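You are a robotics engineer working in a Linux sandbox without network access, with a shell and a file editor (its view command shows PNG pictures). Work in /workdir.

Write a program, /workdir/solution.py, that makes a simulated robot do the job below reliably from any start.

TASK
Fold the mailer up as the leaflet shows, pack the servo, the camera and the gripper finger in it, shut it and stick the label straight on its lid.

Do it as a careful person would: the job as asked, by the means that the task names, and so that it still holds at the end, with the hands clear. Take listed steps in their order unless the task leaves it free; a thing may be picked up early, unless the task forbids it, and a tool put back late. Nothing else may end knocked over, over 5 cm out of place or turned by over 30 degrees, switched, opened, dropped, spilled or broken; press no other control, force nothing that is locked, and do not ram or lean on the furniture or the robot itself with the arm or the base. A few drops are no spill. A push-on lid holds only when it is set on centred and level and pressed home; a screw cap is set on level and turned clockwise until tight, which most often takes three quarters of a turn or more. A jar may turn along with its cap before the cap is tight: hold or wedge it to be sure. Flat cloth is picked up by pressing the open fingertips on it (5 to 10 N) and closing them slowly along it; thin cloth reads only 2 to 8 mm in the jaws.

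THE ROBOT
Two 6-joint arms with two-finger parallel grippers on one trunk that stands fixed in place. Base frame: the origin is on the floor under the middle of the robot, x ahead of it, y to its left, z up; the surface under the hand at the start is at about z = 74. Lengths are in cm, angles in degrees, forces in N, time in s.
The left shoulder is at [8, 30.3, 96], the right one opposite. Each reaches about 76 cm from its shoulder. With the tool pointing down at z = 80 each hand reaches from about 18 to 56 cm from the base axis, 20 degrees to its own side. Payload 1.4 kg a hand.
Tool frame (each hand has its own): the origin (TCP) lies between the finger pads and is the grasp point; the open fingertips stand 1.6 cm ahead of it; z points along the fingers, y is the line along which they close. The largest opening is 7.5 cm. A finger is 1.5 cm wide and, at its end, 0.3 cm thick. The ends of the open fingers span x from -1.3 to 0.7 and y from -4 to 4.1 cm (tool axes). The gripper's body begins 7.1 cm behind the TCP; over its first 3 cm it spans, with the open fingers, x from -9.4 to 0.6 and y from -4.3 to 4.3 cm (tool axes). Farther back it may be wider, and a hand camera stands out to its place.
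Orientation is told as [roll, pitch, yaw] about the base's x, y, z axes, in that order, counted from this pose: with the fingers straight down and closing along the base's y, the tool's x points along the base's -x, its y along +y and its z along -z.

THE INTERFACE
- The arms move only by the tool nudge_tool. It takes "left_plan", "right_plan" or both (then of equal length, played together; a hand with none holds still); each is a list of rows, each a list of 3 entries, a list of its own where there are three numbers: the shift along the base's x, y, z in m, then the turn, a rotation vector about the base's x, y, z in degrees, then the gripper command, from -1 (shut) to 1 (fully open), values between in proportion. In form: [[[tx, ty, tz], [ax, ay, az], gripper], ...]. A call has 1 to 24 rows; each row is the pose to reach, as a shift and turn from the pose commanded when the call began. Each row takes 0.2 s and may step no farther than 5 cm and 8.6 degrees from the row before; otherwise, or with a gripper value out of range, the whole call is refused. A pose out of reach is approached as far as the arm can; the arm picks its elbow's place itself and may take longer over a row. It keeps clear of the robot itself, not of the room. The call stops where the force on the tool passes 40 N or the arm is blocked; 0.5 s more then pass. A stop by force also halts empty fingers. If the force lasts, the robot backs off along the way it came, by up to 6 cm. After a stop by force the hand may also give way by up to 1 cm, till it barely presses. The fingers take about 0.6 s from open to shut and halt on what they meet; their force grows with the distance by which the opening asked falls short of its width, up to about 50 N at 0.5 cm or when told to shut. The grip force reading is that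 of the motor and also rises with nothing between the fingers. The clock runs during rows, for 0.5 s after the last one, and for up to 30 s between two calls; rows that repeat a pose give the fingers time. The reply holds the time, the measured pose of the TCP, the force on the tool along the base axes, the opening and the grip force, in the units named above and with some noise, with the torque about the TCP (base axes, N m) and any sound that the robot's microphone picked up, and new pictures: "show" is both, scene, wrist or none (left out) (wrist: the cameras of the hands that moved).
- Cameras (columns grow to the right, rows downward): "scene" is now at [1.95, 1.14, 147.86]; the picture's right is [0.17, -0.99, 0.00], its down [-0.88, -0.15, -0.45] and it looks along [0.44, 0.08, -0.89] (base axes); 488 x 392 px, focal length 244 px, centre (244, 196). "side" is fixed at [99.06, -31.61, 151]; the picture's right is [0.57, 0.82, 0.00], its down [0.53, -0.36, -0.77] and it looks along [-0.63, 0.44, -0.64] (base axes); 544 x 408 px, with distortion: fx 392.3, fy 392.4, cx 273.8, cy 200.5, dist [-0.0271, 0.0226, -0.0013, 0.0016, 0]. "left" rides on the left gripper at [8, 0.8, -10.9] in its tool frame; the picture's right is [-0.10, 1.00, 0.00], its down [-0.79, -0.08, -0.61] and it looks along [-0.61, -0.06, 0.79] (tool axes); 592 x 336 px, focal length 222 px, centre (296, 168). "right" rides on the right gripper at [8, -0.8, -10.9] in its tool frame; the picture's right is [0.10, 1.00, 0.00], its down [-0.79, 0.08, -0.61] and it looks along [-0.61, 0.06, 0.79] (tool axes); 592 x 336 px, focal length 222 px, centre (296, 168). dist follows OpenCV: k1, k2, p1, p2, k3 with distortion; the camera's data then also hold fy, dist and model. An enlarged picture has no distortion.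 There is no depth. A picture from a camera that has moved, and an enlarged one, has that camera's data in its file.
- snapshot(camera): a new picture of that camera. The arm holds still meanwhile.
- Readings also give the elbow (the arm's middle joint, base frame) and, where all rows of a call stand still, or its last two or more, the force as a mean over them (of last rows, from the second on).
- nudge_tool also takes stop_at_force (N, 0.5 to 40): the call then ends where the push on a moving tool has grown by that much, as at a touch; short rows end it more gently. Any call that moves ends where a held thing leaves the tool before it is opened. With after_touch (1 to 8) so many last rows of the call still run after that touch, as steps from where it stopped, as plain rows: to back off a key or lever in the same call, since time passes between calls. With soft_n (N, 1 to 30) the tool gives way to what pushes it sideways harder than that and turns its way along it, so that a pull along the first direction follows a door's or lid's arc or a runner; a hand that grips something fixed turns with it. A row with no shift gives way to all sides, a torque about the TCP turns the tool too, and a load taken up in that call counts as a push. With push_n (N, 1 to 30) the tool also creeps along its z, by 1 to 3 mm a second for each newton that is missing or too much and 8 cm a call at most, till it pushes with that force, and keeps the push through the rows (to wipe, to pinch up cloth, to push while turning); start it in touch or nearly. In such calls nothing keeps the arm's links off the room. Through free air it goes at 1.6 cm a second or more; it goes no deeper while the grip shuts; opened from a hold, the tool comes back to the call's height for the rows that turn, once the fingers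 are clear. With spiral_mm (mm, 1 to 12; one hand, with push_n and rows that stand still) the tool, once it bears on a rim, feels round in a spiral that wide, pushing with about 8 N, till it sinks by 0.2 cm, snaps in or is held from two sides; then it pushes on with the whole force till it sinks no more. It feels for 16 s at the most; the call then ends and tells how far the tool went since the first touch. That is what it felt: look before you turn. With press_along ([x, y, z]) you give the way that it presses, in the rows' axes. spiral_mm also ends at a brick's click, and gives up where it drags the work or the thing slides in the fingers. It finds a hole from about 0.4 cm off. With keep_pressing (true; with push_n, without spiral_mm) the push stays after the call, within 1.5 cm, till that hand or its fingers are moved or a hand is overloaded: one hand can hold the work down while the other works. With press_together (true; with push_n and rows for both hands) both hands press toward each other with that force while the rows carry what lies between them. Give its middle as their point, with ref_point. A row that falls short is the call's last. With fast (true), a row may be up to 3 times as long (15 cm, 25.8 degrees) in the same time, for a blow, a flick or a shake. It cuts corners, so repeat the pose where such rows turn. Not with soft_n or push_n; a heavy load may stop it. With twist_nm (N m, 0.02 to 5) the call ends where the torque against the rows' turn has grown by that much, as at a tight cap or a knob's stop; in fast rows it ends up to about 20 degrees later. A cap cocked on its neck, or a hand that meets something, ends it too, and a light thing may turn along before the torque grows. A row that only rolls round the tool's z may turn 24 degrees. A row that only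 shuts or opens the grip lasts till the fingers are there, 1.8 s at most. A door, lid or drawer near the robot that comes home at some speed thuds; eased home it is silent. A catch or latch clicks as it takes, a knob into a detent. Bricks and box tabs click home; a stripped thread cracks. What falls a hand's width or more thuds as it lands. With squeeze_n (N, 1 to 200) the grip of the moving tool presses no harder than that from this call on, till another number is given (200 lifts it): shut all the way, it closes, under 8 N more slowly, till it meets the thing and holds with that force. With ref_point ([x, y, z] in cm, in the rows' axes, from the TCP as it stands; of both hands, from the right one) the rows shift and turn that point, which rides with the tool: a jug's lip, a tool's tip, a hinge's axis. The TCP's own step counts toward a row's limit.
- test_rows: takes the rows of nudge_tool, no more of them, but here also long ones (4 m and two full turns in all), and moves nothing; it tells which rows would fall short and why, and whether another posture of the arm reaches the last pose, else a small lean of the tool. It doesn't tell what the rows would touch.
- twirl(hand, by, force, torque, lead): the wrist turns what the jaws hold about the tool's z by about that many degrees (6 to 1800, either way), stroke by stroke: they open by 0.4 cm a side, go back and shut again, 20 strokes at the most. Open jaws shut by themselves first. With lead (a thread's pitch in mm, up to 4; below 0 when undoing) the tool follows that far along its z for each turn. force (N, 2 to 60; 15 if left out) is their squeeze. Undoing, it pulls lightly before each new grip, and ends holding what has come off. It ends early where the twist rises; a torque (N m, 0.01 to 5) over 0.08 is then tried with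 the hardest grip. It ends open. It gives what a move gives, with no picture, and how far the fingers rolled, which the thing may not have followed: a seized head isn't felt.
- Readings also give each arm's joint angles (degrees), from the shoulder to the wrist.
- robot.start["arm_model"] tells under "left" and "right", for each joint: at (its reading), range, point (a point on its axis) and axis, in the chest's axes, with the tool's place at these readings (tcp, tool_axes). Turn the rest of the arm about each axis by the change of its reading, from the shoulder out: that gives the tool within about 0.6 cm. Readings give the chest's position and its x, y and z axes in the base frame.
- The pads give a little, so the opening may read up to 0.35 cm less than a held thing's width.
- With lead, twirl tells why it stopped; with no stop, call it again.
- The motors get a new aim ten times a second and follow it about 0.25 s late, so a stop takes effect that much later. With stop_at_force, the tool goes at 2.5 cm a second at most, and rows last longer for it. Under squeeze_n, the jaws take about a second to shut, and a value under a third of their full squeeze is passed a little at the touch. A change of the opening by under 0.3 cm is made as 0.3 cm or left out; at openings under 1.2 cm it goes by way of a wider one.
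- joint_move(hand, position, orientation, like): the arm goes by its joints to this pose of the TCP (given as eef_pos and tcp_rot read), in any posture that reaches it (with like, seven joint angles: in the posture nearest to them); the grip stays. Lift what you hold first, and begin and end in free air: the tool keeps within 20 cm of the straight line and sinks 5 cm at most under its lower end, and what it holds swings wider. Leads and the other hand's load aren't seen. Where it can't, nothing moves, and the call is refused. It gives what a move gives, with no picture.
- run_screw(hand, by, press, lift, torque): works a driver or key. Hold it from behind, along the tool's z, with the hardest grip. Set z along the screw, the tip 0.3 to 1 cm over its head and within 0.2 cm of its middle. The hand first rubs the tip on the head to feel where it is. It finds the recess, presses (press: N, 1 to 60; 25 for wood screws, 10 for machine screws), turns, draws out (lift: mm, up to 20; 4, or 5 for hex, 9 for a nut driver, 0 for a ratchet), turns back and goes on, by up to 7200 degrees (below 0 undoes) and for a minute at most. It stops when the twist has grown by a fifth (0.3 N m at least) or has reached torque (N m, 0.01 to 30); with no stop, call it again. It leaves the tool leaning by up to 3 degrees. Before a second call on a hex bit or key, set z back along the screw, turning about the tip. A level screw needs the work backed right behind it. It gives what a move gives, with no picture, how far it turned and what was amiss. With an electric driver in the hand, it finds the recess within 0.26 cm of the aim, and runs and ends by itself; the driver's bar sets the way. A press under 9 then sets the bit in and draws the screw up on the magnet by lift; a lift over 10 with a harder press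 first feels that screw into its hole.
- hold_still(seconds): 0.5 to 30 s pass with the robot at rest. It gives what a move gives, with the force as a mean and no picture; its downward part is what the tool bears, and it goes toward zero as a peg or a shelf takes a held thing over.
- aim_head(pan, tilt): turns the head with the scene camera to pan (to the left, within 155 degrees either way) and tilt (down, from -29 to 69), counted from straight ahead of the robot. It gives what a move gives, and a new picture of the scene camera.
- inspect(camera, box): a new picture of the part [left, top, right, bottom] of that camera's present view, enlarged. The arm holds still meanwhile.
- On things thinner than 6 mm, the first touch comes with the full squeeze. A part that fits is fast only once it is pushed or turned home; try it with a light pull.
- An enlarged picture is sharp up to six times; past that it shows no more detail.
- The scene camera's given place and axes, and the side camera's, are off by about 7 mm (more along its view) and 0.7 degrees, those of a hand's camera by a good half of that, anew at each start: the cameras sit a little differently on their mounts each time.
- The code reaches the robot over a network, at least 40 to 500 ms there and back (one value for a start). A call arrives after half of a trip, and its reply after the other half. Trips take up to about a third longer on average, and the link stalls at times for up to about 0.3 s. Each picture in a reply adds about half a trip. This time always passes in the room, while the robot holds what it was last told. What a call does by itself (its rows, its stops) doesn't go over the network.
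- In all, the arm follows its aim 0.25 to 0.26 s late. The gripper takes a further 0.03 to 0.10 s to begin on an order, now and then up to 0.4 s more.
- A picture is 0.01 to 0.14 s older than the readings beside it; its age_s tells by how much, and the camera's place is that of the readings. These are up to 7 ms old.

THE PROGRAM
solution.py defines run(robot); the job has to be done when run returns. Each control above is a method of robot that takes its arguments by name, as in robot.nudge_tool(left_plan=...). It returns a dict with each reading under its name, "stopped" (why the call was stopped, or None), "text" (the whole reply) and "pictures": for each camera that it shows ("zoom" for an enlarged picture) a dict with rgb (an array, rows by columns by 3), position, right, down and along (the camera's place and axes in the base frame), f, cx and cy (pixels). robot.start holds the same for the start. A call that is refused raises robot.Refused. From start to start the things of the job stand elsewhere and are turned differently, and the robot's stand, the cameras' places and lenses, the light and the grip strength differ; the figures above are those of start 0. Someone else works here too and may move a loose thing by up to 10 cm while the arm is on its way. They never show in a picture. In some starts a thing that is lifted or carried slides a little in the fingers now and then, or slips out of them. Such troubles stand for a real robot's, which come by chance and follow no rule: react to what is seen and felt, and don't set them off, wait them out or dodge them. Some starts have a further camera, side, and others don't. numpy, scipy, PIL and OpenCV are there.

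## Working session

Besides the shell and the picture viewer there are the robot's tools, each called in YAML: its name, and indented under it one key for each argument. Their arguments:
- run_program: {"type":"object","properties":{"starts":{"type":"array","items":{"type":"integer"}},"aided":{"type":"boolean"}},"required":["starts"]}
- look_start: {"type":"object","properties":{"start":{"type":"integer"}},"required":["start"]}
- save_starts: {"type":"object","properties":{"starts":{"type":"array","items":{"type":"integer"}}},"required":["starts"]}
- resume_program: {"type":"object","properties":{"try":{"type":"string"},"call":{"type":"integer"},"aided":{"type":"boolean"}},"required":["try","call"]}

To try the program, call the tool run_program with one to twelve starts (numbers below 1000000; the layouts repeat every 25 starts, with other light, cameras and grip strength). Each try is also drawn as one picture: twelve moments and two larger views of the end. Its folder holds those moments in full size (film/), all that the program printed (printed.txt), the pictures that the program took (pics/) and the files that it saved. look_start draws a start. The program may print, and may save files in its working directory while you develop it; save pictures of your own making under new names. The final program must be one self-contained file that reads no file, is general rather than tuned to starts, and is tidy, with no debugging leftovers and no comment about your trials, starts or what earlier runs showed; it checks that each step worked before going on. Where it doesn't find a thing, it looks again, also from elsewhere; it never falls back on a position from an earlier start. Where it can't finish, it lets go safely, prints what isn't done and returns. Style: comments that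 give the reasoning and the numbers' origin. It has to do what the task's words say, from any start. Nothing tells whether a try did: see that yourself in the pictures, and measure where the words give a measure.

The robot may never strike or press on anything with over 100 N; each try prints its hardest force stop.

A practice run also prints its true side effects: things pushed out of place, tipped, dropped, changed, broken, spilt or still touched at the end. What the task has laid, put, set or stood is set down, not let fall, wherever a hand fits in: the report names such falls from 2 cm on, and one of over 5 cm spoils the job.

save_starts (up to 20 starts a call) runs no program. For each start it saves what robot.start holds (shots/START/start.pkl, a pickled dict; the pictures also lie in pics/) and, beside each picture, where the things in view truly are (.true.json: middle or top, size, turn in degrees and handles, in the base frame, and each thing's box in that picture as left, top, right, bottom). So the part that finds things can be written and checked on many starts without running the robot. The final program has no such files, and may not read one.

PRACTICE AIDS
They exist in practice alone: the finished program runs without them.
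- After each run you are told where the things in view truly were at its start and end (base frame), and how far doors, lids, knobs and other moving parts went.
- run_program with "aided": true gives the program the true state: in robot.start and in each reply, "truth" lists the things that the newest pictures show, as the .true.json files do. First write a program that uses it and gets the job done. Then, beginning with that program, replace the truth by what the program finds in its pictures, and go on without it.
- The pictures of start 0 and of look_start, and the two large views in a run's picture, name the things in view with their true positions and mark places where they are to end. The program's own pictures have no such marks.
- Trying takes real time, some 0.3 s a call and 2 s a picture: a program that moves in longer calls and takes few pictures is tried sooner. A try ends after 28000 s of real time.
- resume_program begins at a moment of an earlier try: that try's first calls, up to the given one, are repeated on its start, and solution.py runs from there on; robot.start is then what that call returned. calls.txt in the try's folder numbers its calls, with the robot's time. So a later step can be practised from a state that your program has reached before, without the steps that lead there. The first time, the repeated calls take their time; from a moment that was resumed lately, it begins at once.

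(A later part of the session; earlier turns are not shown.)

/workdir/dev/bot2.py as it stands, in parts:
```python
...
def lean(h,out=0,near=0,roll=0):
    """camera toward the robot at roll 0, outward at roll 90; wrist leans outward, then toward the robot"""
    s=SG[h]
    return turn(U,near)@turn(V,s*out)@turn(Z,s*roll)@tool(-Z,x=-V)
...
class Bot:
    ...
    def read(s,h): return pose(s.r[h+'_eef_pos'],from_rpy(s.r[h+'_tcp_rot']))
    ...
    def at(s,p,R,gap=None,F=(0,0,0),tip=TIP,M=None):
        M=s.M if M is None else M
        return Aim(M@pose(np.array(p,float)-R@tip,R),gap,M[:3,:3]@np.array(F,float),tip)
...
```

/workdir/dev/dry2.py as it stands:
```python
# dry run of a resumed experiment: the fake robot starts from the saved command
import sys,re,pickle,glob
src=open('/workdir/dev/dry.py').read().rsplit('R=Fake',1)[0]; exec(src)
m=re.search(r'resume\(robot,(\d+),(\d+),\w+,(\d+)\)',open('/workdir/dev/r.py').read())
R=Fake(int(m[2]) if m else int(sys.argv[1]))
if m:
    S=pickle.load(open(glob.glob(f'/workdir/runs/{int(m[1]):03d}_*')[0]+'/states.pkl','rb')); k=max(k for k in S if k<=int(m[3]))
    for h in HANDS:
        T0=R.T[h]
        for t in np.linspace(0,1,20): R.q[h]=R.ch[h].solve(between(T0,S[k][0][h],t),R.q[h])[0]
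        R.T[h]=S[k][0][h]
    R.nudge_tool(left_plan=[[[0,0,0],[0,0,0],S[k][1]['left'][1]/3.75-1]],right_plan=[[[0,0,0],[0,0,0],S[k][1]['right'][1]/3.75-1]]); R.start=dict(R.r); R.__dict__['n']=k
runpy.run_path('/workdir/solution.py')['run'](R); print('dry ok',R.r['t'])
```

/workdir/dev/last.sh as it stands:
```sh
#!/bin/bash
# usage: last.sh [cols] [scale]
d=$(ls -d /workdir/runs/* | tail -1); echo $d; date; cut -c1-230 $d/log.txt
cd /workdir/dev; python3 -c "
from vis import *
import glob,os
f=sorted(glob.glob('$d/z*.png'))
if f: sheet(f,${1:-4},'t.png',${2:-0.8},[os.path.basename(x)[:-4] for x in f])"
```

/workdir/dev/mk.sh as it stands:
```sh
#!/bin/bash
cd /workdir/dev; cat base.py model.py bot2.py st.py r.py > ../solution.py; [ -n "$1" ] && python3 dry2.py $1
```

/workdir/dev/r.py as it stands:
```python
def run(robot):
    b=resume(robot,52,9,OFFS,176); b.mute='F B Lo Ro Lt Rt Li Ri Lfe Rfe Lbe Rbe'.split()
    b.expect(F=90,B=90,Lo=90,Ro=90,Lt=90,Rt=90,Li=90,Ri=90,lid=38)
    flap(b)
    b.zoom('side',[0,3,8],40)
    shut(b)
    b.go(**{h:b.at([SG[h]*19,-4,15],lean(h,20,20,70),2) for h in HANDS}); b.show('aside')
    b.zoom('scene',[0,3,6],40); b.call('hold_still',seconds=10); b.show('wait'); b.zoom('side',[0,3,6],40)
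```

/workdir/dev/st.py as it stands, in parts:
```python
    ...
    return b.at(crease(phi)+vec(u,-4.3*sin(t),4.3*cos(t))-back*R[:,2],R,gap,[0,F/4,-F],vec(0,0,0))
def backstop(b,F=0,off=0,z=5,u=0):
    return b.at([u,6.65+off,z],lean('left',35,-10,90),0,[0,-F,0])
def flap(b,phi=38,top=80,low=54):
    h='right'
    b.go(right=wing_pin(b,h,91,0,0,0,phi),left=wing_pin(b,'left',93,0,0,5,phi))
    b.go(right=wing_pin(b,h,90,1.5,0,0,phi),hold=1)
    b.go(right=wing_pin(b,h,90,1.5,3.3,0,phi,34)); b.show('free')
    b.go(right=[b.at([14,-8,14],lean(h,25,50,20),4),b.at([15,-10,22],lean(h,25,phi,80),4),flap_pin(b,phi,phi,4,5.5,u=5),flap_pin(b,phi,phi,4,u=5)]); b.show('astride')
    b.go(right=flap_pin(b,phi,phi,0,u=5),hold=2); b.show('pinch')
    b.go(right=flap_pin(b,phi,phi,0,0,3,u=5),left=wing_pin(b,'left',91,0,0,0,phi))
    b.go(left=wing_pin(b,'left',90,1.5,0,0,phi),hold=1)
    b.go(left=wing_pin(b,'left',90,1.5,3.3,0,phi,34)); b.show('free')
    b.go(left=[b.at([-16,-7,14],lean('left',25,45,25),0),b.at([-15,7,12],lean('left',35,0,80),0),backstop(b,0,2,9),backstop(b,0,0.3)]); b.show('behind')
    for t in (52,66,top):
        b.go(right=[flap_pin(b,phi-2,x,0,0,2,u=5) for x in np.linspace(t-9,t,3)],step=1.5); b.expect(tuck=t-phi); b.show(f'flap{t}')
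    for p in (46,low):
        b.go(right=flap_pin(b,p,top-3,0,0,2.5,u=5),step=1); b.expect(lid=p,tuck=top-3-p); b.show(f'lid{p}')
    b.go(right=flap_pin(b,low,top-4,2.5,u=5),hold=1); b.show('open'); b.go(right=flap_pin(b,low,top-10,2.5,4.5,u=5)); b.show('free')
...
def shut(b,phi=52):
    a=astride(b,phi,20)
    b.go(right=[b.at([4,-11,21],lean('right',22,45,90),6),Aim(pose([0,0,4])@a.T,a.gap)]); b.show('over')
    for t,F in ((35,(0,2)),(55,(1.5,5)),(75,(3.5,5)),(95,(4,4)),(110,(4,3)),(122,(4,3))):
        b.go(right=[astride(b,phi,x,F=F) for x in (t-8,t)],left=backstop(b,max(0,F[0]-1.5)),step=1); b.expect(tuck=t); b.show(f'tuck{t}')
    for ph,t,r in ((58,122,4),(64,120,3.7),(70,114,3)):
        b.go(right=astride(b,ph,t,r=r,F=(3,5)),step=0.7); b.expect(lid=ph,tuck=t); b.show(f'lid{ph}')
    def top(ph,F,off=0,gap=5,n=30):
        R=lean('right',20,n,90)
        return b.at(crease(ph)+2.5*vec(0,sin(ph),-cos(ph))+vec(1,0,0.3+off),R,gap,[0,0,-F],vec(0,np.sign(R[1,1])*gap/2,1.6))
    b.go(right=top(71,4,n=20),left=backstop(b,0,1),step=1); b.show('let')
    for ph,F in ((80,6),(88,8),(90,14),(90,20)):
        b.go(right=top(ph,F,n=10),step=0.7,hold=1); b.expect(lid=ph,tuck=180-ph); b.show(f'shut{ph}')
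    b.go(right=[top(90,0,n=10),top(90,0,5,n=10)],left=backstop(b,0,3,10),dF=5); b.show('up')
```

```bash
cd /workdir/dev && python3 - <<'EOF'
s=open('st.py').read()
s=s.replace("""def backstop(b,F=0,off=0,z=5,u=0):
    return b.at([u,6.65+off,z],lean('left',35,-10,90),0,[0,-F,0])""","""def backstop(b,F=0,off=0,z=5,u=-1.5):
    return b.at([u,6.75+off,z],lean('left',45,-10,90),0,[0,-F,0])""")
s=s.replace("backstop(b,0,2,9)","backstop(b,0,1.5,8)").replace("backstop(b,0,3,10)","backstop(b,0,1.5,9,-5)")
open('st.py','w').write(s)
EOF
./mk.sh; CLEAR=1 python3 dry2.py 9 2>&1 | cut -c1-220
```

```text
free l ['fa-Lw 0.1', 'fb-tuck 0.6', 'fb-Lw 0.1'] [ 48.  33. 147. -74. 139.  13.]
free r [] [ 50.  18. 150. -51. 136.  20.]
NEAR 180 (2.3, 'w5', 'fa')
astride l ['fa-Lw 0.1', 'fb-tuck 0.6', 'fb-Lw 0.1'] [ 48.  33. 147. -74. 139.  13.]
astride r [] [ 43.   4. 123.   9.  94. -58.]
NEAR 181 (2.7, 'w5', 'body')
pinch l ['fa-Lw 0.1', 'fb-tuck 0.6', 'fb-Lw 0.1'] [ 48.  33. 147. -74. 139.  13.]
pinch r ['fa-tuck 0.0', 'fb-tuck 0.0'] [ 43.   4. 123.   9.  94. -58.]
free l [] [ 50.  18. 150. -51. 136.  20.]
free r ['fa-tuck 0.0', 'fb-tuck 0.0'] [ 43.   4. 123.   9.  94. -58.]
behind l ['fb-B 0.4', 'fb-lid 0.4'] [ 21.  62.  56.  50.  45. -60.]
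behind r ['fa-tuck 0.0', 'fb-tuck 0.0'] [ 43.   4. 123.   9.  94. -58.]
flap52 l ['fb-B 0.4', 'fb-lid 0.4'] [ 21.  62.  56.  50.  45. -60.]
flap52 r ['fa-tuck 0.2', 'fb-tuck 0.4'] [ 47.   3. 136. -14. 104. -62.]
flap66 l ['fb-B 0.4', 'fb-lid 0.4'] [ 21.  62.  56.  50.  45. -60.]
flap66 r ['fa-tuck 0.2', 'fb-tuck 0.4'] [ 51.   9. 147. -42. 112. -70.]
flap80 l ['fb-B 0.4', 'fb-lid 0.4'] [ 21.  62.  56.  50.  45. -60.]
flap80 r ['fa-tuck 0.2', 'fb-tuck 0.3'] [ 54.  25. 153. -78. 118. -81.]
lid46 l ['fb-B 0.4', 'fb-lid 0.4'] [ 21.  62.  56.  50.  45. -60.]
lid46 r ['fa-tuck 0.0', 'fb-tuck 0.0'] [ 56.  24. 155. -75. 120. -78.]
lid54 l ['fb-B 0.4', 'fb-lid 0.4'] [ 21.  62.  56.  50.  45. -60.]
lid54 r ['fa-tuck 0.0', 'fb-tuck 0.0'] [ 58.  28. 156. -80. 122. -77.]
open l ['fb-B 0.4', 'fb-lid 0.4'] [ 21.  62.  56.  50.  45. -60.]
open r [] [ 58.  26. 156. -77. 121. -76.]
free l ['fb-B 0.4', 'fb-lid 0.4'] [ 21.  62.  56.  50.  45. -60.]
free r [] [ 62.   7. 162. -57. 124. -69.]
over l ['fb-B 0.4', 'fb-lid 0.4'] [ 21.  62.  56.  50.  45. -60.]
over r [] [ 40.  27.  76.  58.  80. -49.]
tuck35 l ['fa-B 0.8', 'fb-B 0.1', 'fb-lid 0.1'] [ 21.  61.  57.  49.  45. -60.]
tuck35 r [] [ 41.  28.  87.  46.  80. -49.]
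tuck55 l ['fa-B 0.8', 'fb-B 0.1', 'fb-lid 0.1'] [ 21.  61.  57.  49.  45. -60.]
tuck55 r [] [ 41.  28.  90.  43.  80. -49.]
tuck75 l ['fa-B 0.8', 'fb-B 0.1', 'fb-lid 0.1'] [ 21.  61.  57.  49.  45. -60.]
tuck75 r [] [ 40.  29.  91.  41.  80. -49.]
tuck95 l ['fa-B 0.8', 'fb-B 0.1', 'fb-lid 0.1'] [ 21.  61.  57.  49.  45. -60.]
tuck95 r [] [ 43.  25. 101.  27.  87. -50.]
tuck110 l ['fa-B 0.8', 'fb-B 0.1', 'fb-lid 0.1'] [ 21.  61.  57.  49.  45. -60.]
tuck110 r [] [ 45.  22. 111.  14.  94. -51.]
tuck122 l ['fa-B 0.8', 'fb-B 0.1', 'fb-lid 0.1'] [ 21.  61.  57.  49.  45. -60.]
tuck122 r [] [ 47.  21. 118.   2. 100. -53.]
lid58 l ['fa-B 0.8', 'fb-B 0.1', 'fb-lid 0.1'] [ 21.  61.  57.  49.  45. -60.]
lid58 r [] [ 49.  21. 123.  -5. 103. -53.]
lid64 l ['fa-B 0.8', 'fb-B 0.1', 'fb-lid 0.1'] [ 21.  61.  57.  49.  45. -60.]
lid64 r [] [ 50.  22. 125.  -9. 104. -53.]
lid70 l ['fa-B 0.8', 'fb-B 0.1', 'fb-lid 0.1'] [ 21.  61.  57.  49.  45. -60.]
lid70 r [] [ 48.  22. 121.  -2. 100. -51.]
let l [] [ 21.  65.  51.  53.  45. -60.]
let r [] [ 45.  23. 111.  18.  89. -48.]
shut80 l [] [ 21.  65.  51.  53.  45. -60.]
shut80 r [] [ 43.  28. 102.  28.  82. -48.]
shut88 l [] [ 21.  65.  51.  53.  45. -60.]
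shut88 r [] [ 43.  30. 104.  26.  82. -47.]
shut90 l [] [ 21.  65.  51.  53.  45. -60.]
shut90 r [] [ 43.  30. 104.  25.  82. -47.]
shut90 l [] [ 21.  65.  51.  53.  45. -60.]
shut90 r [] [ 43.  30. 104.  25.  82. -47.]
up l [] [ 17.  62.  48.  63.  45. -65.]
up r [] [ 43.  25.  99.  35.  82. -47.]
aside l [] [ 17.   3. 121.  31.  76. -54.]
aside r [] [ 17.   3. 121.  31.  76. -54.]
wait l [] [ 17.   3. 121.  31.  76. -54.]
wait r [] [ 17.   3. 121.  31.  76. -54.]
dry ok 46.0
```

resume_program:
  try: "052_start9"
  call: 176
  aided: true

```text
start 9: the program ran to its end; ended at 376 s after 43 calls; force stops 0; side effects: spares box flap is still touched; picture: runs/054_start9/film.png
truly, at the start (base frame, cm): mailer middle [41.5, -2.2, 74.1], turned -100.0 degrees; servo middle [28.5, 40.4, 74.9], turned 28.0 degrees; mailer inside top [41.9, -2.3, 74.3], turned -100.0 degrees; camera middle [27.8, 25.1, 74.9], turned 112.0 degrees; gripper finger middle [45.3, 44.8, 74.9], turned 16.0 degrees; label middle [33.0, -38.2, 81.5], turned -105.0 degrees; mailer left front ear middle [34.4, 11.6, 74.1], turned to -0.0 degrees (shut 90.0, open 0.0); label feeder middle [37.1, -39.3, 77.7], turned -105.0 degrees; mailer left inner wall middle [45.2, 18.1, 74.1], turned to 0.0 degrees (shut 90.0, open 0.0); mailer left wall top middle [44.5, 14.5, 74.1], turned to 0.0 degrees (shut 90.0, open 0.0); mailer left outer wall middle [43.9, 10.8, 74.1], turned to 0.0 degrees (shut 90.0, open 0.0); mailer front wall middle [32.1, -0.5, 74.1], turned to 0.0 degrees (shut 90.0, open 0.0); mailer left back ear middle [53.0, 8.2, 74.1], turned to 0.0 degrees (shut 90.0, open 0.0); mailer right inner wall middle [37.8, -22.5, 74.1], turned to 0.0 degrees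 (shut 90.0, open 0.0); mailer right wall top middle [38.5, -18.9, 74.1], turned to 0.0 degrees (shut 90.0, open 0.0); mailer back wall middle [50.9, -3.9, 74.1], turned to -0.0 degrees (shut 90.0, open 0.0)
truly, at the end (base frame, cm): mailer middle [42.6, -18.5, 75.0], turned -89.0 degrees; servo middle [28.5, 40.4, 74.9], turned 28.0 degrees; mailer inside top [43.1, -18.5, 75.1], turned -89.0 degrees; camera middle [27.8, 25.1, 74.9], turned 112.0 degrees; gripper finger middle [45.3, 44.8, 74.9], turned 16.0 degrees; label middle [33.0, -38.2, 81.5], turned -105.0 degrees; mailer tuck flap middle [38.7, -18.6, 90.5], turned to -37.1 degrees (shut 90.0, open 0.0); mailer lid middle [44.6, -18.4, 84.3], turned to 62.8 degrees (shut 90.0, open 0.0); mailer front wall middle [37.0, -18.6, 79.2], turned to 89.6 degrees (shut 90.0, open 0.0); mailer right lid wing middle [43.3, -27.2, 82.2], turned to 88.6 degrees (shut 90.0, open 0.0); mailer right wall top middle [43.8, -28.0, 81.8], turned to 86.1 degrees (shut 90.0, open 0.0); mailer left lid wing middle [43.0, -9.7, 82.2], turned to 88.6 degrees (shut 90.0, open 0.0); mailer left wall top middle [43.4, -8.9, 81.7], turned to 89.4 degrees (shut 90.0, open 0.0); mailer right inner wall middle [43.3, -27.6, 78.5], turned to 93.3 degrees (shut 90.0, open 0.0); mailer right outer wall middle [43.3, -28.3, 78.4], turned to 89.6 degrees (shut 90.0, open 0.0); mailer left inner wall middle [42.9, -9.3, 78.4], turned to 90.0 degrees (shut 90.0, open 0.0)
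truly, parts that move: mailer left front ear turns from 90 (shut) to 0 (open) degrees: -0 at the start, -0 to 89.5 on the way, 89.5 at the end; mailer left inner wall turns from 90 (shut) to 0 (open) degrees: 0 at the start, 0 to 90 on the way, 90 at the end; mailer left wall top turns from 90 (shut) to 0 (open) degrees: 0 at the start, 0 to 90.3 on the way, 89.4 at the end; mailer left outer wall turns from 90 (shut) to 0 (open) degrees: 0 at the start, 0 to 89.6 on the way, 89.6 at the end; mailer front wall turns from 90 (shut) to 0 (open) degrees: 0 at the start, 0 to 89.6 on the way, 89.6 at the end; mailer left back ear turns from 90 (shut) to 0 (open) degrees: 0 at the start, 0 to 0 on the way, 0 at the end; mailer right inner wall turns from 90 (shut) to 0 (open) degrees: 0 at the start, 0 to 93.3 on the way, 93.3 at the end; mailer right wall top turns from 90 (shut) to 0 (open) degrees: 0 at the start, 0 to 86.5 on the way, 86.1 at the end
```

```bash
cd /workdir/dev && ./last.sh 3 1
```

```text
/workdir/runs/054_start9
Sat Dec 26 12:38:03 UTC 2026
179 free  l[-8.5 -2.6 10.1] e[-0.  -0.3 -0.6] F[-1. -0.  6.] g0.21 r[ 8.8 -5.8 11.3] e[ 0.1 -0.3 -0.4] F[-1.  1. -1.] g1.51 lid=37.5 Lw=93.4 Rw=87.6 M=[44.0, -0.1, 74.1],-91.0,0
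180 astride  l[-8.5 -2.6 10.1] e[-0.  -0.3 -0.6] F[1. 0. 5.] g0.21 r[ 5.2 -4.3 19.3] e[ 0.2 -0.4 -0.5] F[ 1. -1.  0.] g4.01 lid=37.5 Lw=93 Rw=87.7 M=[44.1, -0.1, 74.1],-91.0,0
181 pinch  l[-8.5 -2.6 10.1] e[-0.  -0.3 -0.6] F[ 0. -0.  5.] g0.21 r[ 5.1 -3.7 19.7] e[ 0.1  0.1 -0. ] F[-0. -0. -0.] g0.21 lid=37.6 Lw=92.5 Rw=87.7 M=[44.1, -0.2, 74.2],-90.0,0
184 free  l[-8.8 -5.6 11.5] e[-0.1 -0.1 -0.2] F[-0.  0. -1.] g1.51 r[ 5.1 -3.8 19.6] e[ 0.1  0.1 -0.2] F[ 1. -1.  3.] g0.21 lid=37.7 Lw=87.6 Rw=87.7 M=[44.2, -0.2, 74.2],-91.0,0
185 behind  l[-1.5  7.1  4.5] e[-0.   0.1 -0.5] F[1. 4. 0.] g0.00 r[ 5.  -3.8 19.6] e[ 0.   0.1 -0.2] F[ 2. -2.  3.] g0.21 lid=37.6 Lw=87.6 Rw=87.7 M=[44.2, -0.1, 74.1],-91.0,0
186 flap52  l[-1.5  7.1  4.5] e[-0.   0.1 -0.5] F[ 0.  2. -0.] g0.00 r[ 5.1 -4.7 18.8] e[ 0.1 -0.5 -0.5] F[-1. -1.  1.] g0.21 lid=39.9 tuck=9.7 Lw=87.9 Rw=87.9 M=[44.2, -0.2, 74.2],-90.0,0
187 flap66  l[-1.5  7.5  4.6] e[ 0.   0.4 -0.4] F[-0.  4. -0.] g0.00 r[ 5.  -5.4 17.4] e[ 0.  -0.6 -0.9] F[ 3. -2.  4.] g0.21 lid=43.2 tuck=19.8 Lw=88.1 Rw=88.1 M=[44.6, 0.0, 74.2],-89.0,0
188 flap80  l[-1.5  7.6  4.6] e[-0.   0.5 -0.4] F[-0.  4. -0.] g0.00 r[ 5.1 -5.7 16.4] e[ 0.1 -0.6 -0.9] F[-0. -1.  2.] g0.21 lid=43.4 tuck=34 Lw=88.1 Rw=88.1 M=[44.7, 0.0, 74.2],-89.0,0
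189 lid46  l[-1.6  7.5  4.6] e[-0.1  0.4 -0.4] F[1. 2. 0.] g0.00 r[ 5.  -7.  15.7] e[ 0.  -0.3 -0.5] F[-1.  2.  1.] g0.21 lid=49.2 tuck=24.9 Lw=88.2 Rw=88.2 M=[44.7, 0.0, 74.3],-89.0,1
190 lid54  l[-1.6  7.4  4.6] e[-0.1  0.3 -0.4] F[ 0.  3. -1.] g0.00 r[ 5.  -7.9 14.6] e[ 0.  -0.2 -0.3] F[-0. -0.  4.] g0.21 lid=55.2 tuck=18.8 Lw=88.4 Rw=88.4 M=[44.6, 0.0, 74.3],-90.0,2
191 open  l[-1.6  7.3  4.6] e[-0.1  0.3 -0.4] F[1. 2. 0.] g0.00 r[ 5.2 -8.  15. ] e[ 0.2 -0.3 -0. ] F[0. 1. 1.] g2.51 lid=50.9 tuck=16.1 Lw=88.3 Rw=88.3 M=[44.4, 0.0, 74.4],-89.0,3
192 free  l[-1.6  7.3  4.6] e[-0.1  0.2 -0.4] F[-0.  3. -1.] g0.00 r[  6.8 -11.5  16.9] e[-0.1 -0.1  0. ] F[-2.  1. -1.] g2.51 lid=42.4 tuck=14.4 Lw=88.1 Rw=88.1 M=[42.9, -0.6, 75.5],-86.0,13
193 pic 1 None lid=42.4 tuck=14.4 Lw=88.1 Rw=88.1 M=[42.9, -0.6, 75.5],-86.0,13
194 over  l[-1.6  7.3  4.6] e[-0.1  0.2 -0.4] F[-0.  2. -1.] g0.00 r[ 1.  -3.9 20. ] e[ 0.  -0.4 -0.3] F[ 2. -3. -1.] g7.32 lid=35.4 tuck=13.4 Lw=87.1 Rw=87.3 M=[42.2, -1.1, 74.1],-94.0,0
195 tuck35  l[-1.7  6.8  4.3] e[-0.2  0.1 -0.7] F[-0.  3.  0.] g0.00 r[ 1.5 -4.6 14.2] e[ 0.5 -0.7 -1. ] F[1. 0. 1.] g7.32 lid=35.4 tuck=13.4 Lw=87.1 Rw=87.3 M=[42.2, -1.1, 74.1],-94.0,0
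196 tuck55  l[-1.7  6.8  4.2] e[-0.2  0.  -0.8] F[1. 3. 0.] g0.00 r[ 1.3 -3.9 12.6] e[ 0.3  0.  -1.1] F[ 1. -0.  2.] g6.92 lid=37.9 tuck=13.4 Lw=87.6 Rw=87.7 M=[42.1, -1.1, 74.1],-94.0,0
197 tuck75  l[-1.6  5.8  4.3] e[-0.1 -1.  -0.7] F[ 0.  4. -1.] g0.00 r[ 1.4 -3.2 12.5] e[0.4 0.5 0.2] F[-2. -3. 10.] g6.10 lid=39 tuck=13.4 Lw=87.8 Rw=87.8 M=[42.3, -1.1, 74.2],-94.0,1
   # 198 ['stopped in row 2 (right hand): the held thing left the tool; the commanded pose is now the measured one']
199 tuck95  l[-1.5  5.9  4.8] e[ 0.  -0.8 -0.2] F[-2.  1.  1.] g0.00 r[ 1.4 -2.2 12.6] e[0.4 0.9 0.9] F[ 1. -3.  4.] g5.45 lid=38.9 tuck=20.7 Lw=87.7 Rw=87.7 M=[43.0, -1.3, 74.2],-92.0,0
   # 200 ['stopped in row 3 (right hand): the held thing left the tool; the commanded pose is now the measured one']
201 tuck110  l[-1.5  6.2  4.8] e[-0.  -0.5 -0.2] F[1. 6. 0.] g0.00 r[ 1.5 -2.  12.3] e[0.5 0.7 0.9] F[ 2. -2.  4.] g4.67 lid=42.5 tuck=23.9 Lw=88.1 Rw=88.1 M=[43.5, -1.3, 74.1],-91.0,0
   # 202 ['stopped in row 2 (right hand): the held thing left the tool; the commanded pose is now the measured one']
203 tuck122  l[-1.6  6.5  4.8] e[-0.1 -0.2 -0.2] F[0. 0. 1.] g0.00 r[ 1.5 -1.7 12.1] e[0.5 0.5 0.8] F[ 1. -3.  4.] g4.06 lid=46 tuck=24.9 Lw=88.2 Rw=88.2 M=[44.0, -1.3, 74.1],-90.0,0
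   # 204 ['stopped in row 2 (right hand): the held thing left the tool; the commanded pose is now the measured one']
205 lid58  l[-1.7  6.6  4.9] e[-0.2 -0.2 -0.1] F[-1.  2. -1.] g0.00 r[ 1.5 -2.6 10.9] e[0.5 0.1 0.4] F[ 2. -6.  8.] g3.87 lid=54.7 tuck=16.1 Lw=88.4 Rw=88.4 M=[44.1, -1.3, 74.1],-89.0,0
206 lid64  l[-1.7  6.6  4.9] e[-0.2 -0.1 -0.1] F[1. 5. 1.] g0.00 r[ 1.4 -3.2  9.8] e[ 0.4 -0.2  0.1] F[ 1. -5.  9.] g3.88 lid=62.6 tuck=5.3 Lw=88.5 Rw=88.5 M=[44.2, -1.3, 74.2],-89.0,0
   # 207 ['stopped in row 1 (right hand): the held thing left the tool; the commanded pose is now the measured one']
208 lid70  l[-1.7  6.9  5. ] e[-0.2  0.1  0. ] F[-0.  6.  0.] g0.00 r[ 1.4 -3.4  9. ] e[ 0.4  0.1 -0. ] F[ 1. -7.  8.] g3.65 lid=69.7 tuck=-17 Lw=88.7 Rw=88.7 M=[44.5, -1.2, 74.1],-89.0,0
209 let  l[-1.6  7.1  5. ] e[-0.1 -0.6  0. ] F[-1. -4. -0.] g0.00 r[ 1.  -1.9 10.3] e[0.  0.9 0. ] F[ 2. -1.  4.] g5.04 lid=66.9 tuck=-21.6 Lw=88.6 Rw=88.6 M=[44.1, -1.2, 74.1],-89.0,0
210 shut80  l[-1.6  7.1  5. ] e[-0.1 -0.6  0. ] F[-0. -3.  0.] g0.00 r[ 1.1 -2.4  8.7] e[ 0.1  0.7 -0.2] F[2. 0. 6.] g5.03 lid=78.2 tuck=-49.8 Lw=88.9 Rw=88.9 M=[43.9, -1.1, 74.1],-90.0,0
211 shut88  l[-1.6  7.1  5.1] e[-0.1 -0.6  0.1] F[-1. -2.  0.] g0.00 r[ 1.1 -2.9  7.1] e[ 0.1  0.4 -0.5] F[ 0. -1. 11.] g5.03 lid=88.9 tuck=-62.9 Lw=88.9 Rw=89 M=[43.8, -1.1, 74.1],-90.0,0
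212 shut90  l[-1.6  7.1  5.1] e[-0.1 -0.6  0.1] F[-1. -2.  0.] g0.00 r[ 1.2 -3.   6.9] e[ 0.2  0.3 -0.4] F[ 1. -2. 18.] g5.03 lid=88.9 tuck=-63 Lw=88.9 Rw=89 M=[43.8, -1.1, 74.1],-90.0,0
213 shut90  l[-1.6  7.1  5.1] e[-0.1 -0.6  0.1] F[-0. -3. -0.] g0.00 r[ 1.3 -3.3  6.6] e[ 0.3 -0.  -0.7] F[ 1. -2. 24.] g5.04 lid=88.9 tuck=-62.9 Lw=88.9 Rw=89 M=[43.8, -1.1, 74.1],-90.0,0
   # 214 ['stopped in row 3 (right hand): the held thing left the tool; the commanded pose is now the measured one']
215 up  l[-5.   8.3  9.1] e[0.  0.1 0.1] F[ 1.  2. -0.] g0.00 r[ 1.6 -3.9 11.5] e[ 0.6 -0.6 -0.7] F[-0.  1. -2.] g4.95 lid=69.7 tuck=-34.1 Lw=88.6 Rw=88.7 M=[44.0, -1.4, 74.1],-90.0,0
216 aside  l[-19.3  -3.8  14.9] e[-0.3  0.2 -0.1] F[1. 2. 0.] g2.00 r[19.3 -5.  14.6] e[ 0.3 -1.  -0.4] F[-0.  2. -1.] g1.96 lid=63.3 tuck=-37.2 Lw=88.6 Rw=88.6 M=[42.6, -18.4, 75.1],-89.0,9
217 pic 2 None lid=63.3 tuck=-37.2 Lw=88.6 Rw=88.6 M=[42.6, -18.4, 75.1],-89.0,9
218 wait  l[-19.2  -4.   14.9] e[-0.2 -0.  -0.1] F[-0.  1.  0.] g2.00 r[19.3 -5.1 14.6] e[ 0.3 -1.1 -0.4] F[-0.  1. -0.] g1.96 lid=62.8 tuck=-37.1 Lw=88.6 Rw=88.6 M=[42.6, -18.5, 75.0],-89.0,8
219 pic 3 None lid=62.8 tuck=-37.1 Lw=88.6 Rw=88.6 M=[42.6, -18.5, 75.0],-89.0,8
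```

View /workdir/runs/054_start9/film.png

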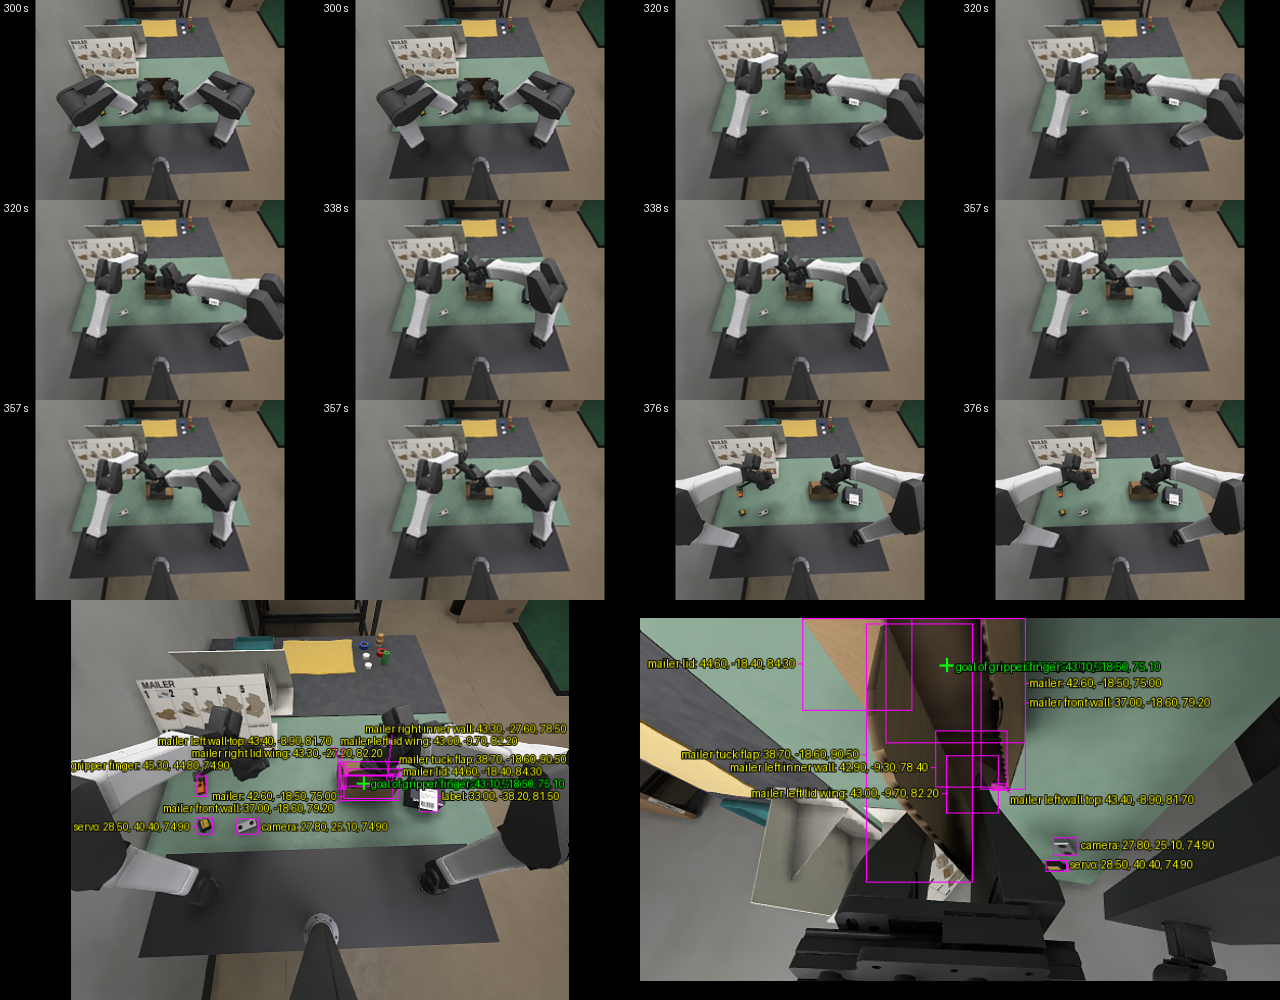

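```bash
cd /workdir/dev && cat hand.py; sed -n 1,5p /workdir/runs/052_start9/log.txt | cut -c1-200; grep -n "lid" /workdir/runs/052_start9/log.txt | cut -c1-220 | head -30; grep -n "lid" /workdir/runs/053_start9/log.txt | cut -c1-220 | head -30
```

```text
from base import *
import pickle
from scipy.spatial import cKDTree
ST=pickle.load(open('/workdir/shots/9/start.pkl','rb'))
CH={h:Chain(ST['arm_model'][h],np.array(ST['chest position'])) for h in HANDS}
def boxpts(lo,hi,s=0.7):
    g=np.stack(np.meshgrid(*[np.linspace(a,b,max(2,int((b-a)/s)+1)) for a,b in zip(lo,hi)],indexing='ij'),-1).reshape(-1,3)
    return g[((np.abs(g-lo)<1e-6)|(np.abs(g-hi)<1e-6)).any(1)]
def cyl(a,b,r,s=1.0):
    a=np.array(a,float);b=np.array(b,float);d=unit(b-a);x=unit(np.cross(d,[0.3,0.5,0.8]));y=np.cross(d,x)
    t=np.linspace(0,2*np.pi,int(6.3*r/s),endpoint=False)
    ring=np.outer(np.cos(t),x)+np.outer(np.sin(t),y)
    return np.vstack([a+l*d+r*ring for l in np.linspace(0,np.linalg.norm(b-a),int(np.linalg.norm(b-a)/s)+2)]+[e+k*r*ring for e in (a,b) for k in (0,.35,.7)])
def finger(sg,gap):
    P=[]
    for z in np.arange(1.6,-7.1,-0.4):
        x0=np.interp(-z,[-1.6,-1.2,3.4,4.5,7.1],[-0.4,-1.0,-5,-9.4,-9.4]); th=np.interp(-z,[-1.6,7.1],[0.3,1.8])
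        for x in np.linspace(x0,0.65,max(3,int((0.65-x0)/0.5))): P+=[(x,sg*gap/2,z),(x,sg*(gap/2+th),z)]
    return np.array(P)
def parts(h,gap=0):
    s=1 if h=='left' else -1
    return dict(fa=finger(1,gap),fb=finger(-1,gap),body=boxpts(vec(-9.4,-4.3,-10.1),vec(0.6,4.3,-7.1)),motor=cyl([-4.4,0,-10],[-4.4,0,-19],3.2),
                cam=boxpts(vec(6.3,s*0.8-2.1,-14.5),vec(10.3,s*0.8+2.1,-10.5)),stalk=cyl([0,0,-11],[7,0,-13],1))
def arm(h,q,gap=0):
    T,p,a=CH[h].forward(q); o={k:apply(T,v) for k,v in parts(h,gap).items()}
    o['fore']=cyl(p[2],p[3],3.8,1.5); o['upper']=cyl(p[1],p[2],4,1.5); o['w4']=cyl(p[3]-3.5*a[3],p[3]+3.5*a[3],3.3); o['w5']=cyl(p[4]-3*a[4],p[4]+6*a[4],3.5)
    return o
def dist(A,B):
    best=(99,)
    for kb,b in B.items():
        t=cKDTree(b)
        for ka,a in A.items():
            d=t.query(a)[0].min()
            if d<best[0]: best=(round(d,1),ka,kb)
    return best
168 astride  l[-13.2   5.9  14.9] e[-0.1 -0.3 -0.2] F[-0.  1.  0.] g3.46 r[13.1  6.  14.7] e[ 0.  -0.2 -0.4] F[-0. -1.  0.] g3.46 lid=-1 Lbe=89.5 Lo=89.6 Lt=90.5 Li=88.9 Ro=89.6 Rt=86.7 Ri=92.7 Rw=-1.
169 pinch  l[-13.2   5.8  14.9] e[-0.1 -0.3 -0.2] F[-1.  1.  2.] g0.21 r[13.1  6.1 14.6] e[ 0.  -0.1 -0.5] F[ 1. -1.  0.] g0.21 Lbe=89.6 Lo=89.6 Lt=90.5 Li=88.9 Ro=89.6 Rt=86.7 Ri=92.7 Rw=1.1 M=[38.9,
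170 wing35  l[-12.4   2.7  14.7] e[-0.1 -0.9 -0.4] F[-1.  1.  3.] g0.21 r[12.5  3.4 14.7] e[ 0.1 -0.3 -0.4] F[-0.  1. -0.] g0.21 lid=3.9 Lbe=89.5 Lo=89.6 Lt=90.5 Li=88.9 Lw=32.4 Ro=89.6 Rt=86.7 Ri=92.
171 wing70  l[-10.3   1.3  14.7] e[-0.1 -0.7 -0.4] F[-2. -3.  2.] g0.21 r[10.4  1.9 14.8] e[ 0.1 -0.2 -0.3] F[ 1. -1.  1.] g0.21 lid=3.3 Lbe=89.5 Lo=89.6 Lt=90.5 Li=88.9 Lw=67.9 Ro=89.6 Rt=86.7 Ri=92.
172 wing94  l[-8.4  1.3 14.8] e[ 0.  -0.5 -0.3] F[-1. -2.  2.] g0.21 r[ 8.6  1.6 14.7] e[ 0.2 -0.2 -0.4] F[ 2. -2.  1.] g0.21 lid=4.9 Lo=89.6 Lt=90.5 Li=88.9 Lw=92.4 Ro=89.6 Rt=86.7 Ri=92.7 Rw=93.8 M=
1:168 astride  l[-13.2   5.9  14.9] e[-0.1 -0.3 -0.2] F[-0.  1.  0.] g3.46 r[13.1  6.  14.7] e[ 0.  -0.2 -0.4] F[-0. -1.  0.] g3.46 lid=-1 Lbe=89.5 Lo=89.6 Lt=90.5 Li=88.9 Ro=89.6 Rt=86.7 Ri=92.7 Rw=-1.3 M=[39.0, -0.4, 7
3:170 wing35  l[-12.4   2.7  14.7] e[-0.1 -0.9 -0.4] F[-1.  1.  3.] g0.21 r[12.5  3.4 14.7] e[ 0.1 -0.3 -0.4] F[-0.  1. -0.] g0.21 lid=3.9 Lbe=89.5 Lo=89.6 Lt=90.5 Li=88.9 Lw=32.4 Ro=89.6 Rt=86.7 Ri=92.7 Rw=36 M=[39.6, -
4:171 wing70  l[-10.3   1.3  14.7] e[-0.1 -0.7 -0.4] F[-2. -3.  2.] g0.21 r[10.4  1.9 14.8] e[ 0.1 -0.2 -0.3] F[ 1. -1.  1.] g0.21 lid=3.3 Lbe=89.5 Lo=89.6 Lt=90.5 Li=88.9 Lw=67.9 Ro=89.6 Rt=86.7 Ri=92.7 Rw=70.2 M=[41.8,
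5:172 wing94  l[-8.4  1.3 14.8] e[ 0.  -0.5 -0.3] F[-1. -2.  2.] g0.21 r[ 8.6  1.6 14.7] e[ 0.2 -0.2 -0.4] F[ 2. -2.  1.] g0.21 lid=4.9 Lo=89.6 Lt=90.5 Li=88.9 Lw=92.4 Ro=89.6 Rt=86.7 Ri=92.7 Rw=93.8 M=[43.1, -0.2, 74.7]
6:173 lid15  l[-8.4 -0.6 13.4] e[-0.  -0.4 -0.3] F[-0. -0.  4.] g0.21 r[ 8.5 -0.5 13.5] e[ 0.1 -0.3 -0.2] F[0. 0. 1.] g0.21 lid=14 Lo=89.6 Lt=90.4 Li=89 Lw=93.5 Rfe=89.6 Ro=89.6 Rt=86.6 Ri=92.8 Rw=93 M=[43.8, 0.0, 74.1],
7:174 lid25  l[-8.4 -1.6 12. ] e[-0.  -0.3 -0.4] F[-0. -1.  4.] g0.21 r[ 8.6 -1.5 12.2] e[ 0.1 -0.3 -0.3] F[-0.  0.  4.] g0.21 Lfe=89.5 Lo=89.6 Lt=90.3 Li=89.1 Lw=94.1 Rfe=89.6 Ro=89.6 Rt=86.6 Ri=92.8 Rw=92.4 M=[44.0, 0.
8:175 lid30  l[-8.4 -2.  11.4] e[-0.  -0.2 -0.4] F[-0. -1.  4.] g0.21 r[ 8.5 -2.  11.5] e[ 0.1 -0.2 -0.3] F[1. 2. 3.] g0.21 Lfe=89.5 Lo=89.6 Lt=90.3 Li=89.1 Lw=94.5 Rfe=89.6 Ro=89.6 Rt=86.6 Ri=92.8 Rw=92.4 M=[44.1, 0.0, 
9:176 lid38  l[-8.4 -2.6 10.2] e[ 0.  -0.3 -0.4] F[-2. -0.  4.] g0.21 r[ 8.6 -2.6 10.4] e[ 0.2 -0.2 -0.3] F[0. 1. 1.] g0.21 Lfe=89.5 Lo=89.6 Lt=90.3 Li=89.1 Lw=94.4 Rfe=89.6 Ro=89.6 Rt=86.5 Ri=92.8 Rw=92.1 M=[44.1, -0.1,
2:179 free  l[-8.8 -5.7 11.3] e[-0.1 -0.2 -0.3] F[ 1.  1. -1.] g1.51 r[ 8.6 -2.6 10.2] e[ 0.1 -0.3 -0.4] F[0. 1. 5.] g0.21 lid=37.4 Lfe=89.5 Lt=90.3 Li=89.1 Lw=87.5 Rfe=89.6 Ro=89.6 Rt=86.5 Ri=92.8 Rw=91.7 M=[44.0, 0.0, 
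3:180 over  l[-1.3  3.9 14.6] e[ 0.2 -0.3 -0.4] F[-0. -2. -1.] g0.00 r[ 8.6 -2.6 10.2] e[ 0.1 -0.3 -0.4] F[-1.  1.  4.] g0.21 F=89.5 lid=37.4 Lt=90.3 Lw=87.5 Rfe=89.6 Ro=89.6 Rt=86.5 Ri=92.8 Rw=91.6 M=[44.0, 0.0, 74.2],-
4:181 on  l[-2.   1.8 12.5] e[-0.5  0.2 -0.4] F[0. 4. 3.] g0.00 r[ 8.6 -2.7 10.2] e[ 0.1 -0.3 -0.5] F[-1.  0.  4.] g0.21 F=89.5 lid=37.4 Lt=90.3 Lw=87.5 Rfe=89.6 Ro=89.6 Rt=86.5 Ri=92.9 Rw=91.6 M=[44.0, -0.1, 74.1],-91.0
5:183 open  l[-2.4  0.4 11.8] e[-0.9 -1.1 -1. ] F[-0.  1.  1.] g0.00 r[ 8.8 -2.9  9.9] e[ 0.1 -0.4 -0.5] F[-1. -1.  1.] g1.51 B=91.1 lid=32 Lt=90.3 Lw=86.5 Rfe=89.5 Ro=89.6 Rt=86.5 Ri=92.9 Rw=86.6 M=[41.5, 0.2, 74.2],-85
6:184 free  l[-2.5  0.1 11.8] e[-1.  -1.4 -1.1] F[-0.  1.  1.] g0.00 r[ 8.8 -5.9 11.2] e[ 0.1 -0.2 -0.1] F[ 0.  1. -2.] g1.51 B=91.1 lid=29.7 Lt=90.3 Lw=86.1 Rfe=89.5 Ro=89.6 Rt=86.5 Ri=92.9 Rw=85.6 M=[41.0, 0.2, 74.1],-
7:185 pic 1 None lid=29.7 Lt=90.3 Lw=86.1 Rfe=89.5 Rbe=89.6 Ro=89.6 Rt=86.5 Ri=92.9 Rw=85.6 M=[41.0, 0.2, 74.1],-84.0,0
8:186 astride  r[ 4.  -5.2 18.3] e[ 0.  -0.4 -0.8] F[ 1. -1. -1.] g4.51 B=91.1 lid=21.1 tuck=-0.6 Lbe=89.6 Lo=89.6 Lt=90.3 Li=89.1 Lw=80.4 Rt=86.5 Rw=80.2 M=[40.0, 0.1, 74.1],-82.0,0
9:187 pinch  r[ 4.  -5.1 18.3] e[-0.  -0.4 -0.7] F[-0. -1.  1.] g0.00 B=91.1 lid=20.9 tuck=-0.6 Lbe=89.6 Lo=89.6 Lt=90.3 Li=89.1 Lw=80.2 Rt=86.5 Rw=80.1 M=[40.0, 0.1, 74.1],-82.0,0
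10:188 flap60  l[-2.6 -0.1 11.6] e[-1.1 -1.7 -1.3] F[-1.  1.  1.] g0.00 r[ 4.6 -6.1 16.6] e[ 0.6 -0.6 -1.3] F[-1.  1.  2.] g0.00 B=91.1 lid=20.7 tuck=-0.6 Lbe=89.6 Lo=89.6 Lt=90.3 Li=89.1 Lw=80.1 Rt=86.5 Rw=80 M=[39.9, 0
11:189 flap78  l[-2.6 -0.1 11.6] e[-1.1 -1.7 -1.3] F[-0.  2.  2.] g0.00 r[ 4.4 -6.4 15.4] e[ 0.4 -0.4 -1.3] F[-1.  0.  0.] g0.00 F=89.5 B=91.1 lid=20.6 tuck=-0.6 Lbe=89.6 Lt=90.3 Li=89.1 Lw=80 Rt=86.5 Rw=79.9 M=[39.8, 0.
12:190 back  r[ 3.9 -5.7 18.1] e[-0.1 -0.3 -0. ] F[-1.  0. -1.] g0.00 B=91.1 lid=20.4 tuck=-0.6 Lbe=89.6 Lo=89.6 Lt=90.3 Li=89.1 Lw=79.9 Rt=86.5 Rw=79.9 M=[39.8, 0.0, 74.1],-81.0,0
13:192 free  l[-2.6 -0.2 11.6] e[-1.1 -1.7 -1.3] F[-1.  1.  2.] g0.00 r[ 6.1 -9.5 20.5] e[ 0.  -0.2  0. ] F[-1.  1. -1.] g2.50 B=91.1 lid=20.2 tuck=-0.6 Lfe=89.5 Lbe=89.6 Lo=89.6 Lt=90.3 Li=89.1 Lw=79.7 Rw=79.7 M=[39.7, 
14:193 pic 2 None B=91.1 lid=20.2 tuck=-0.6 Lfe=89.5 Lbe=89.6 Lo=89.6 Lt=90.3 Li=89.1 Lw=79.7 Rw=79.7 M=[39.7, 0.0, 74.2],-81.0,0
15:194 over  r[ 3.2 -4.6 19.9] e[ 0.2 -0.2 -0.4] F[ 2. -3. -2.] g0.00 B=91.1 lid=20 tuck=-0.6 Lfe=89.5 Lbe=89.6 Lo=89.6 Lt=90.3 Li=89.1 Lw=79.5 Rw=79.7 M=[39.7, 0.0, 74.1],-81.0,0
16:195 tuck30  l[-2.4 -0.1 11.1] e[-0.9 -1.4 -1.5] F[ 1.  1. -0.] g0.00 r[ 4.2 -8.3 15. ] e[ 1.2 -2.1 -2.2] F[-0.  0.  1.] g0.00 B=91.1 lid=20 tuck=-0.6 Lbe=89.6 Lo=89.6 Lt=90.2 Li=89.1 Lw=79.6 Rt=86.5 Rw=79.7 M=[39.6, 0
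17:196 tuck45  l[-2.2 -0.1 11.1] e[-0.7 -1.3 -1.5] F[-0. -0. -0.] g0.00 r[ 4.7 -8.8 13.4] e[ 1.7 -2.4 -2.7] F[ 1. -1.  0.] g0.00 F=89.5 B=91.1 lid=19.9 tuck=-0.6 Lbe=89.6 Lt=90.2 Li=89.1 Lw=79.4 Rt=86.5 Rw=79.6 M=[39.5, 
18:197 tuck65  l[-2.2 -0.1 11.1] e[-0.7 -1.3 -1.5] F[-0. -0.  0.] g0.00 r[ 4.8 -7.9 11.8] e[ 1.8 -1.6 -2.8] F[-1.  0.  0.] g0.00 F=89.5 B=91 lid=19.6 tuck=-0.6 Lt=90.2 Lw=79.3 Rfe=89.5 Rt=86.5 Ri=92.9 Rw=79.5 M=[39.5, 0.
19:198 tuck85  l[-2.5 -1.2 11. ] e[-1.  -2.4 -1.6] F[0. 1. 1.] g0.00 r[ 4.4 -6.3 11.3] e[ 1.4 -0.5 -1.9] F[ 0. -1.  2.] g0.00 F=89.5 B=91 lid=19.6 tuck=-0.6 Lt=90.2 Lw=79.2 Rfe=89.5 Rt=86.5 Ri=92.9 Rw=79.4 M=[38.6, -0.1,
20:199 tuck100  l[-2.8 -2.1 10.7] e[-1.3 -3.3 -1.9] F[ 0.  2. -0.] g0.00 r[ 4.  -4.9 11.5] e[ 1.   0.2 -0.8] F[-0.  0.  2.] g0.00 B=91 lid=19.6 tuck=-0.6 Lt=90.2 Lw=79.2 Rfe=89.5 Ro=89.6 Rt=86.5 Ri=92.9 Rw=79.4 M=[37.8, 
21:200 tuck116  l[-3.1 -3.1 10.5] e[-1.6 -4.3 -2.1] F[0. 1. 0.] g0.00 r[ 3.7 -3.1 11.8] e[0.7 0.9 0.2] F[ 0. -1.  0.] g0.00 B=91 lid=19.6 tuck=-0.6 Lt=90.2 Lw=79.2 Rbe=89.6 Ro=89.6 Rt=86.5 Ri=92.9 Rw=79.4 M=[36.9, -0.2, 
22:201 lid56  l[-3.3 -3.4  9. ] e[-1.8 -3.6 -2.5] F[1. 2. 1.] g0.00 r[ 3.6 -3.5 10.9] e[0.6 1.3 1.2] F[0. 0. 1.] g0.00 B=91.1 lid=22 Lbe=89.6 Lt=90.2 Lw=81 Rbe=89.6 Ro=89.6 Rt=86.5 Ri=92.9 Rw=80.6 M=[36.2, -0.4, 74.1],-7
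23:202 lid63  l[-3.4 -4.2  8. ] e[-1.9 -3.8 -2.7] F[-1.  1.  0.] g0.00 r[ 3.5 -3.6 10.5] e[0.5 1.5 1.5] F[ 1. -1.  1.] g0.00 B=91.1 lid=20.8 Lbe=89.6 Lt=90.2 Lw=80.2 Rbe=89.6 Ro=89.6 Rt=86.5 Ri=92.9 Rw=80.1 M=[35.2, -0.7
24:203 lid70  l[-3.5 -4.7  7.2] e[-2.  -3.9 -2.7] F[0. 2. 0.] g0.00 r[ 3.4 -3.8 10. ] e[0.4 1.7 1.6] F[-0.  0.  2.] g0.00 B=91.1 lid=19.6 Lbe=89.6 Lt=90.2 Lw=79.3 Rbe=89.6 Ro=89.6 Rt=86.5 Ri=92.9 Rw=79.5 M=[34.6, -1.1, 7
25:204 off  l[-3.1 -3.5  7. ] e[-1.6 -2.7 -2.7] F[ 0. -1. -0.] g0.00 r[  3.1 -10.   10.2] e[ 0.1 -0.2 -0.1] F[-1.  1. -1.] g0.00 F=89.5 B=91.1 lid=19.5 tuck=-0.6 Lbe=89.6 Lt=90.2 Lw=79.2 Rfe=89.5 Rt=86.5 Ri=92.9 Rw=79.4 
26:205 shut80  l[-3.3 -3.1  6. ] e[-1.8 -2.  -2.6] F[-0.  0.  0.] g0.00 r[  3.1 -10.   10.2] e[ 0.1 -0.3 -0.1] F[-0.  0. -0.] g0.00 F=89.5 B=91.1 lid=19.5 tuck=-0.6 Lbe=89.6 Lt=90.2 Lw=79.2 Rfe=89.5 Rt=86.5 Ri=92.9 Rw=79
27:206 shut88  l[-4. -4.  4.] e[-2.5 -2.7 -3.6] F[-1.  0.  1.] g0.00 r[  3.1 -10.   10.2] e[ 0.1 -0.3 -0.1] F[ 0.  1. -0.] g0.00 F=89.6 B=91.1 lid=19.8 Lbe=89.6 Lo=89.6 Lt=90.2 Li=89.2 Rt=86.5 Ri=92.9 Rw=79.5 M=[34.1, -1
28:207 shut90  l[-5.  -5.1  2.1] e[-3.5 -3.7 -5.2] F[-1.  0.  1.] g0.00 r[  3.1 -10.   10.2] e[ 0.1 -0.3 -0.1] F[-1.  1. -1.] g0.00 F=89.6 B=91.1 lid=20.5 Lbe=89.6 Lo=89.6 Lt=90.2 Li=89.2 Rt=86.5 Ri=92.9 Rw=79.9 M=[33.2,
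29:208 shut90  l[-7.  -7.2  0.1] e[-5.5 -5.9 -7.2] F[1. 2. 0.] g0.00 r[  3.1 -10.   10.2] e[ 0.1 -0.3 -0.1] F[-0.  1. -0.] g0.00 F=89.6 B=91.1 lid=20.9 tuck=-0.6 Lbe=89.6 Lo=89.6 Li=89.2 Rt=86.5 Ri=92.9 Rw=80 M=[31.6, -2
30:209 up  l[-1.7 -1.6 11.7] e[-0.2 -0.2 -0.6] F[-0. -1. -1.] g0.00 r[  3.1 -10.   10.2] e[ 0.1 -0.3 -0.1] F[-1.  2. -1.] g0.00 F=89.6 B=91.1 lid=20.8 tuck=-0.6 Rfe=89.5 Rbe=89.6 Ro=89.6 Rt=86.5 Ri=92.9 Rw=80 M=[31.6, -2
31:210 aside  l[-19.   -4.   14.9] e[ 0.  -0.  -0.1] F[ 1.  2. -0.] g2.00 r[19.2 -4.5 14.4] e[ 0.2 -0.5 -0.6] F[-1. -2.  0.] g2.00 lid=15.7 tuck=-0.6 Lbe=89.6 Lw=53.1 Rfe=89.5 Rbe=89.6 Ro=89.6 Rt=86.5 Ri=92.9 Rw=48.8 M=[
```

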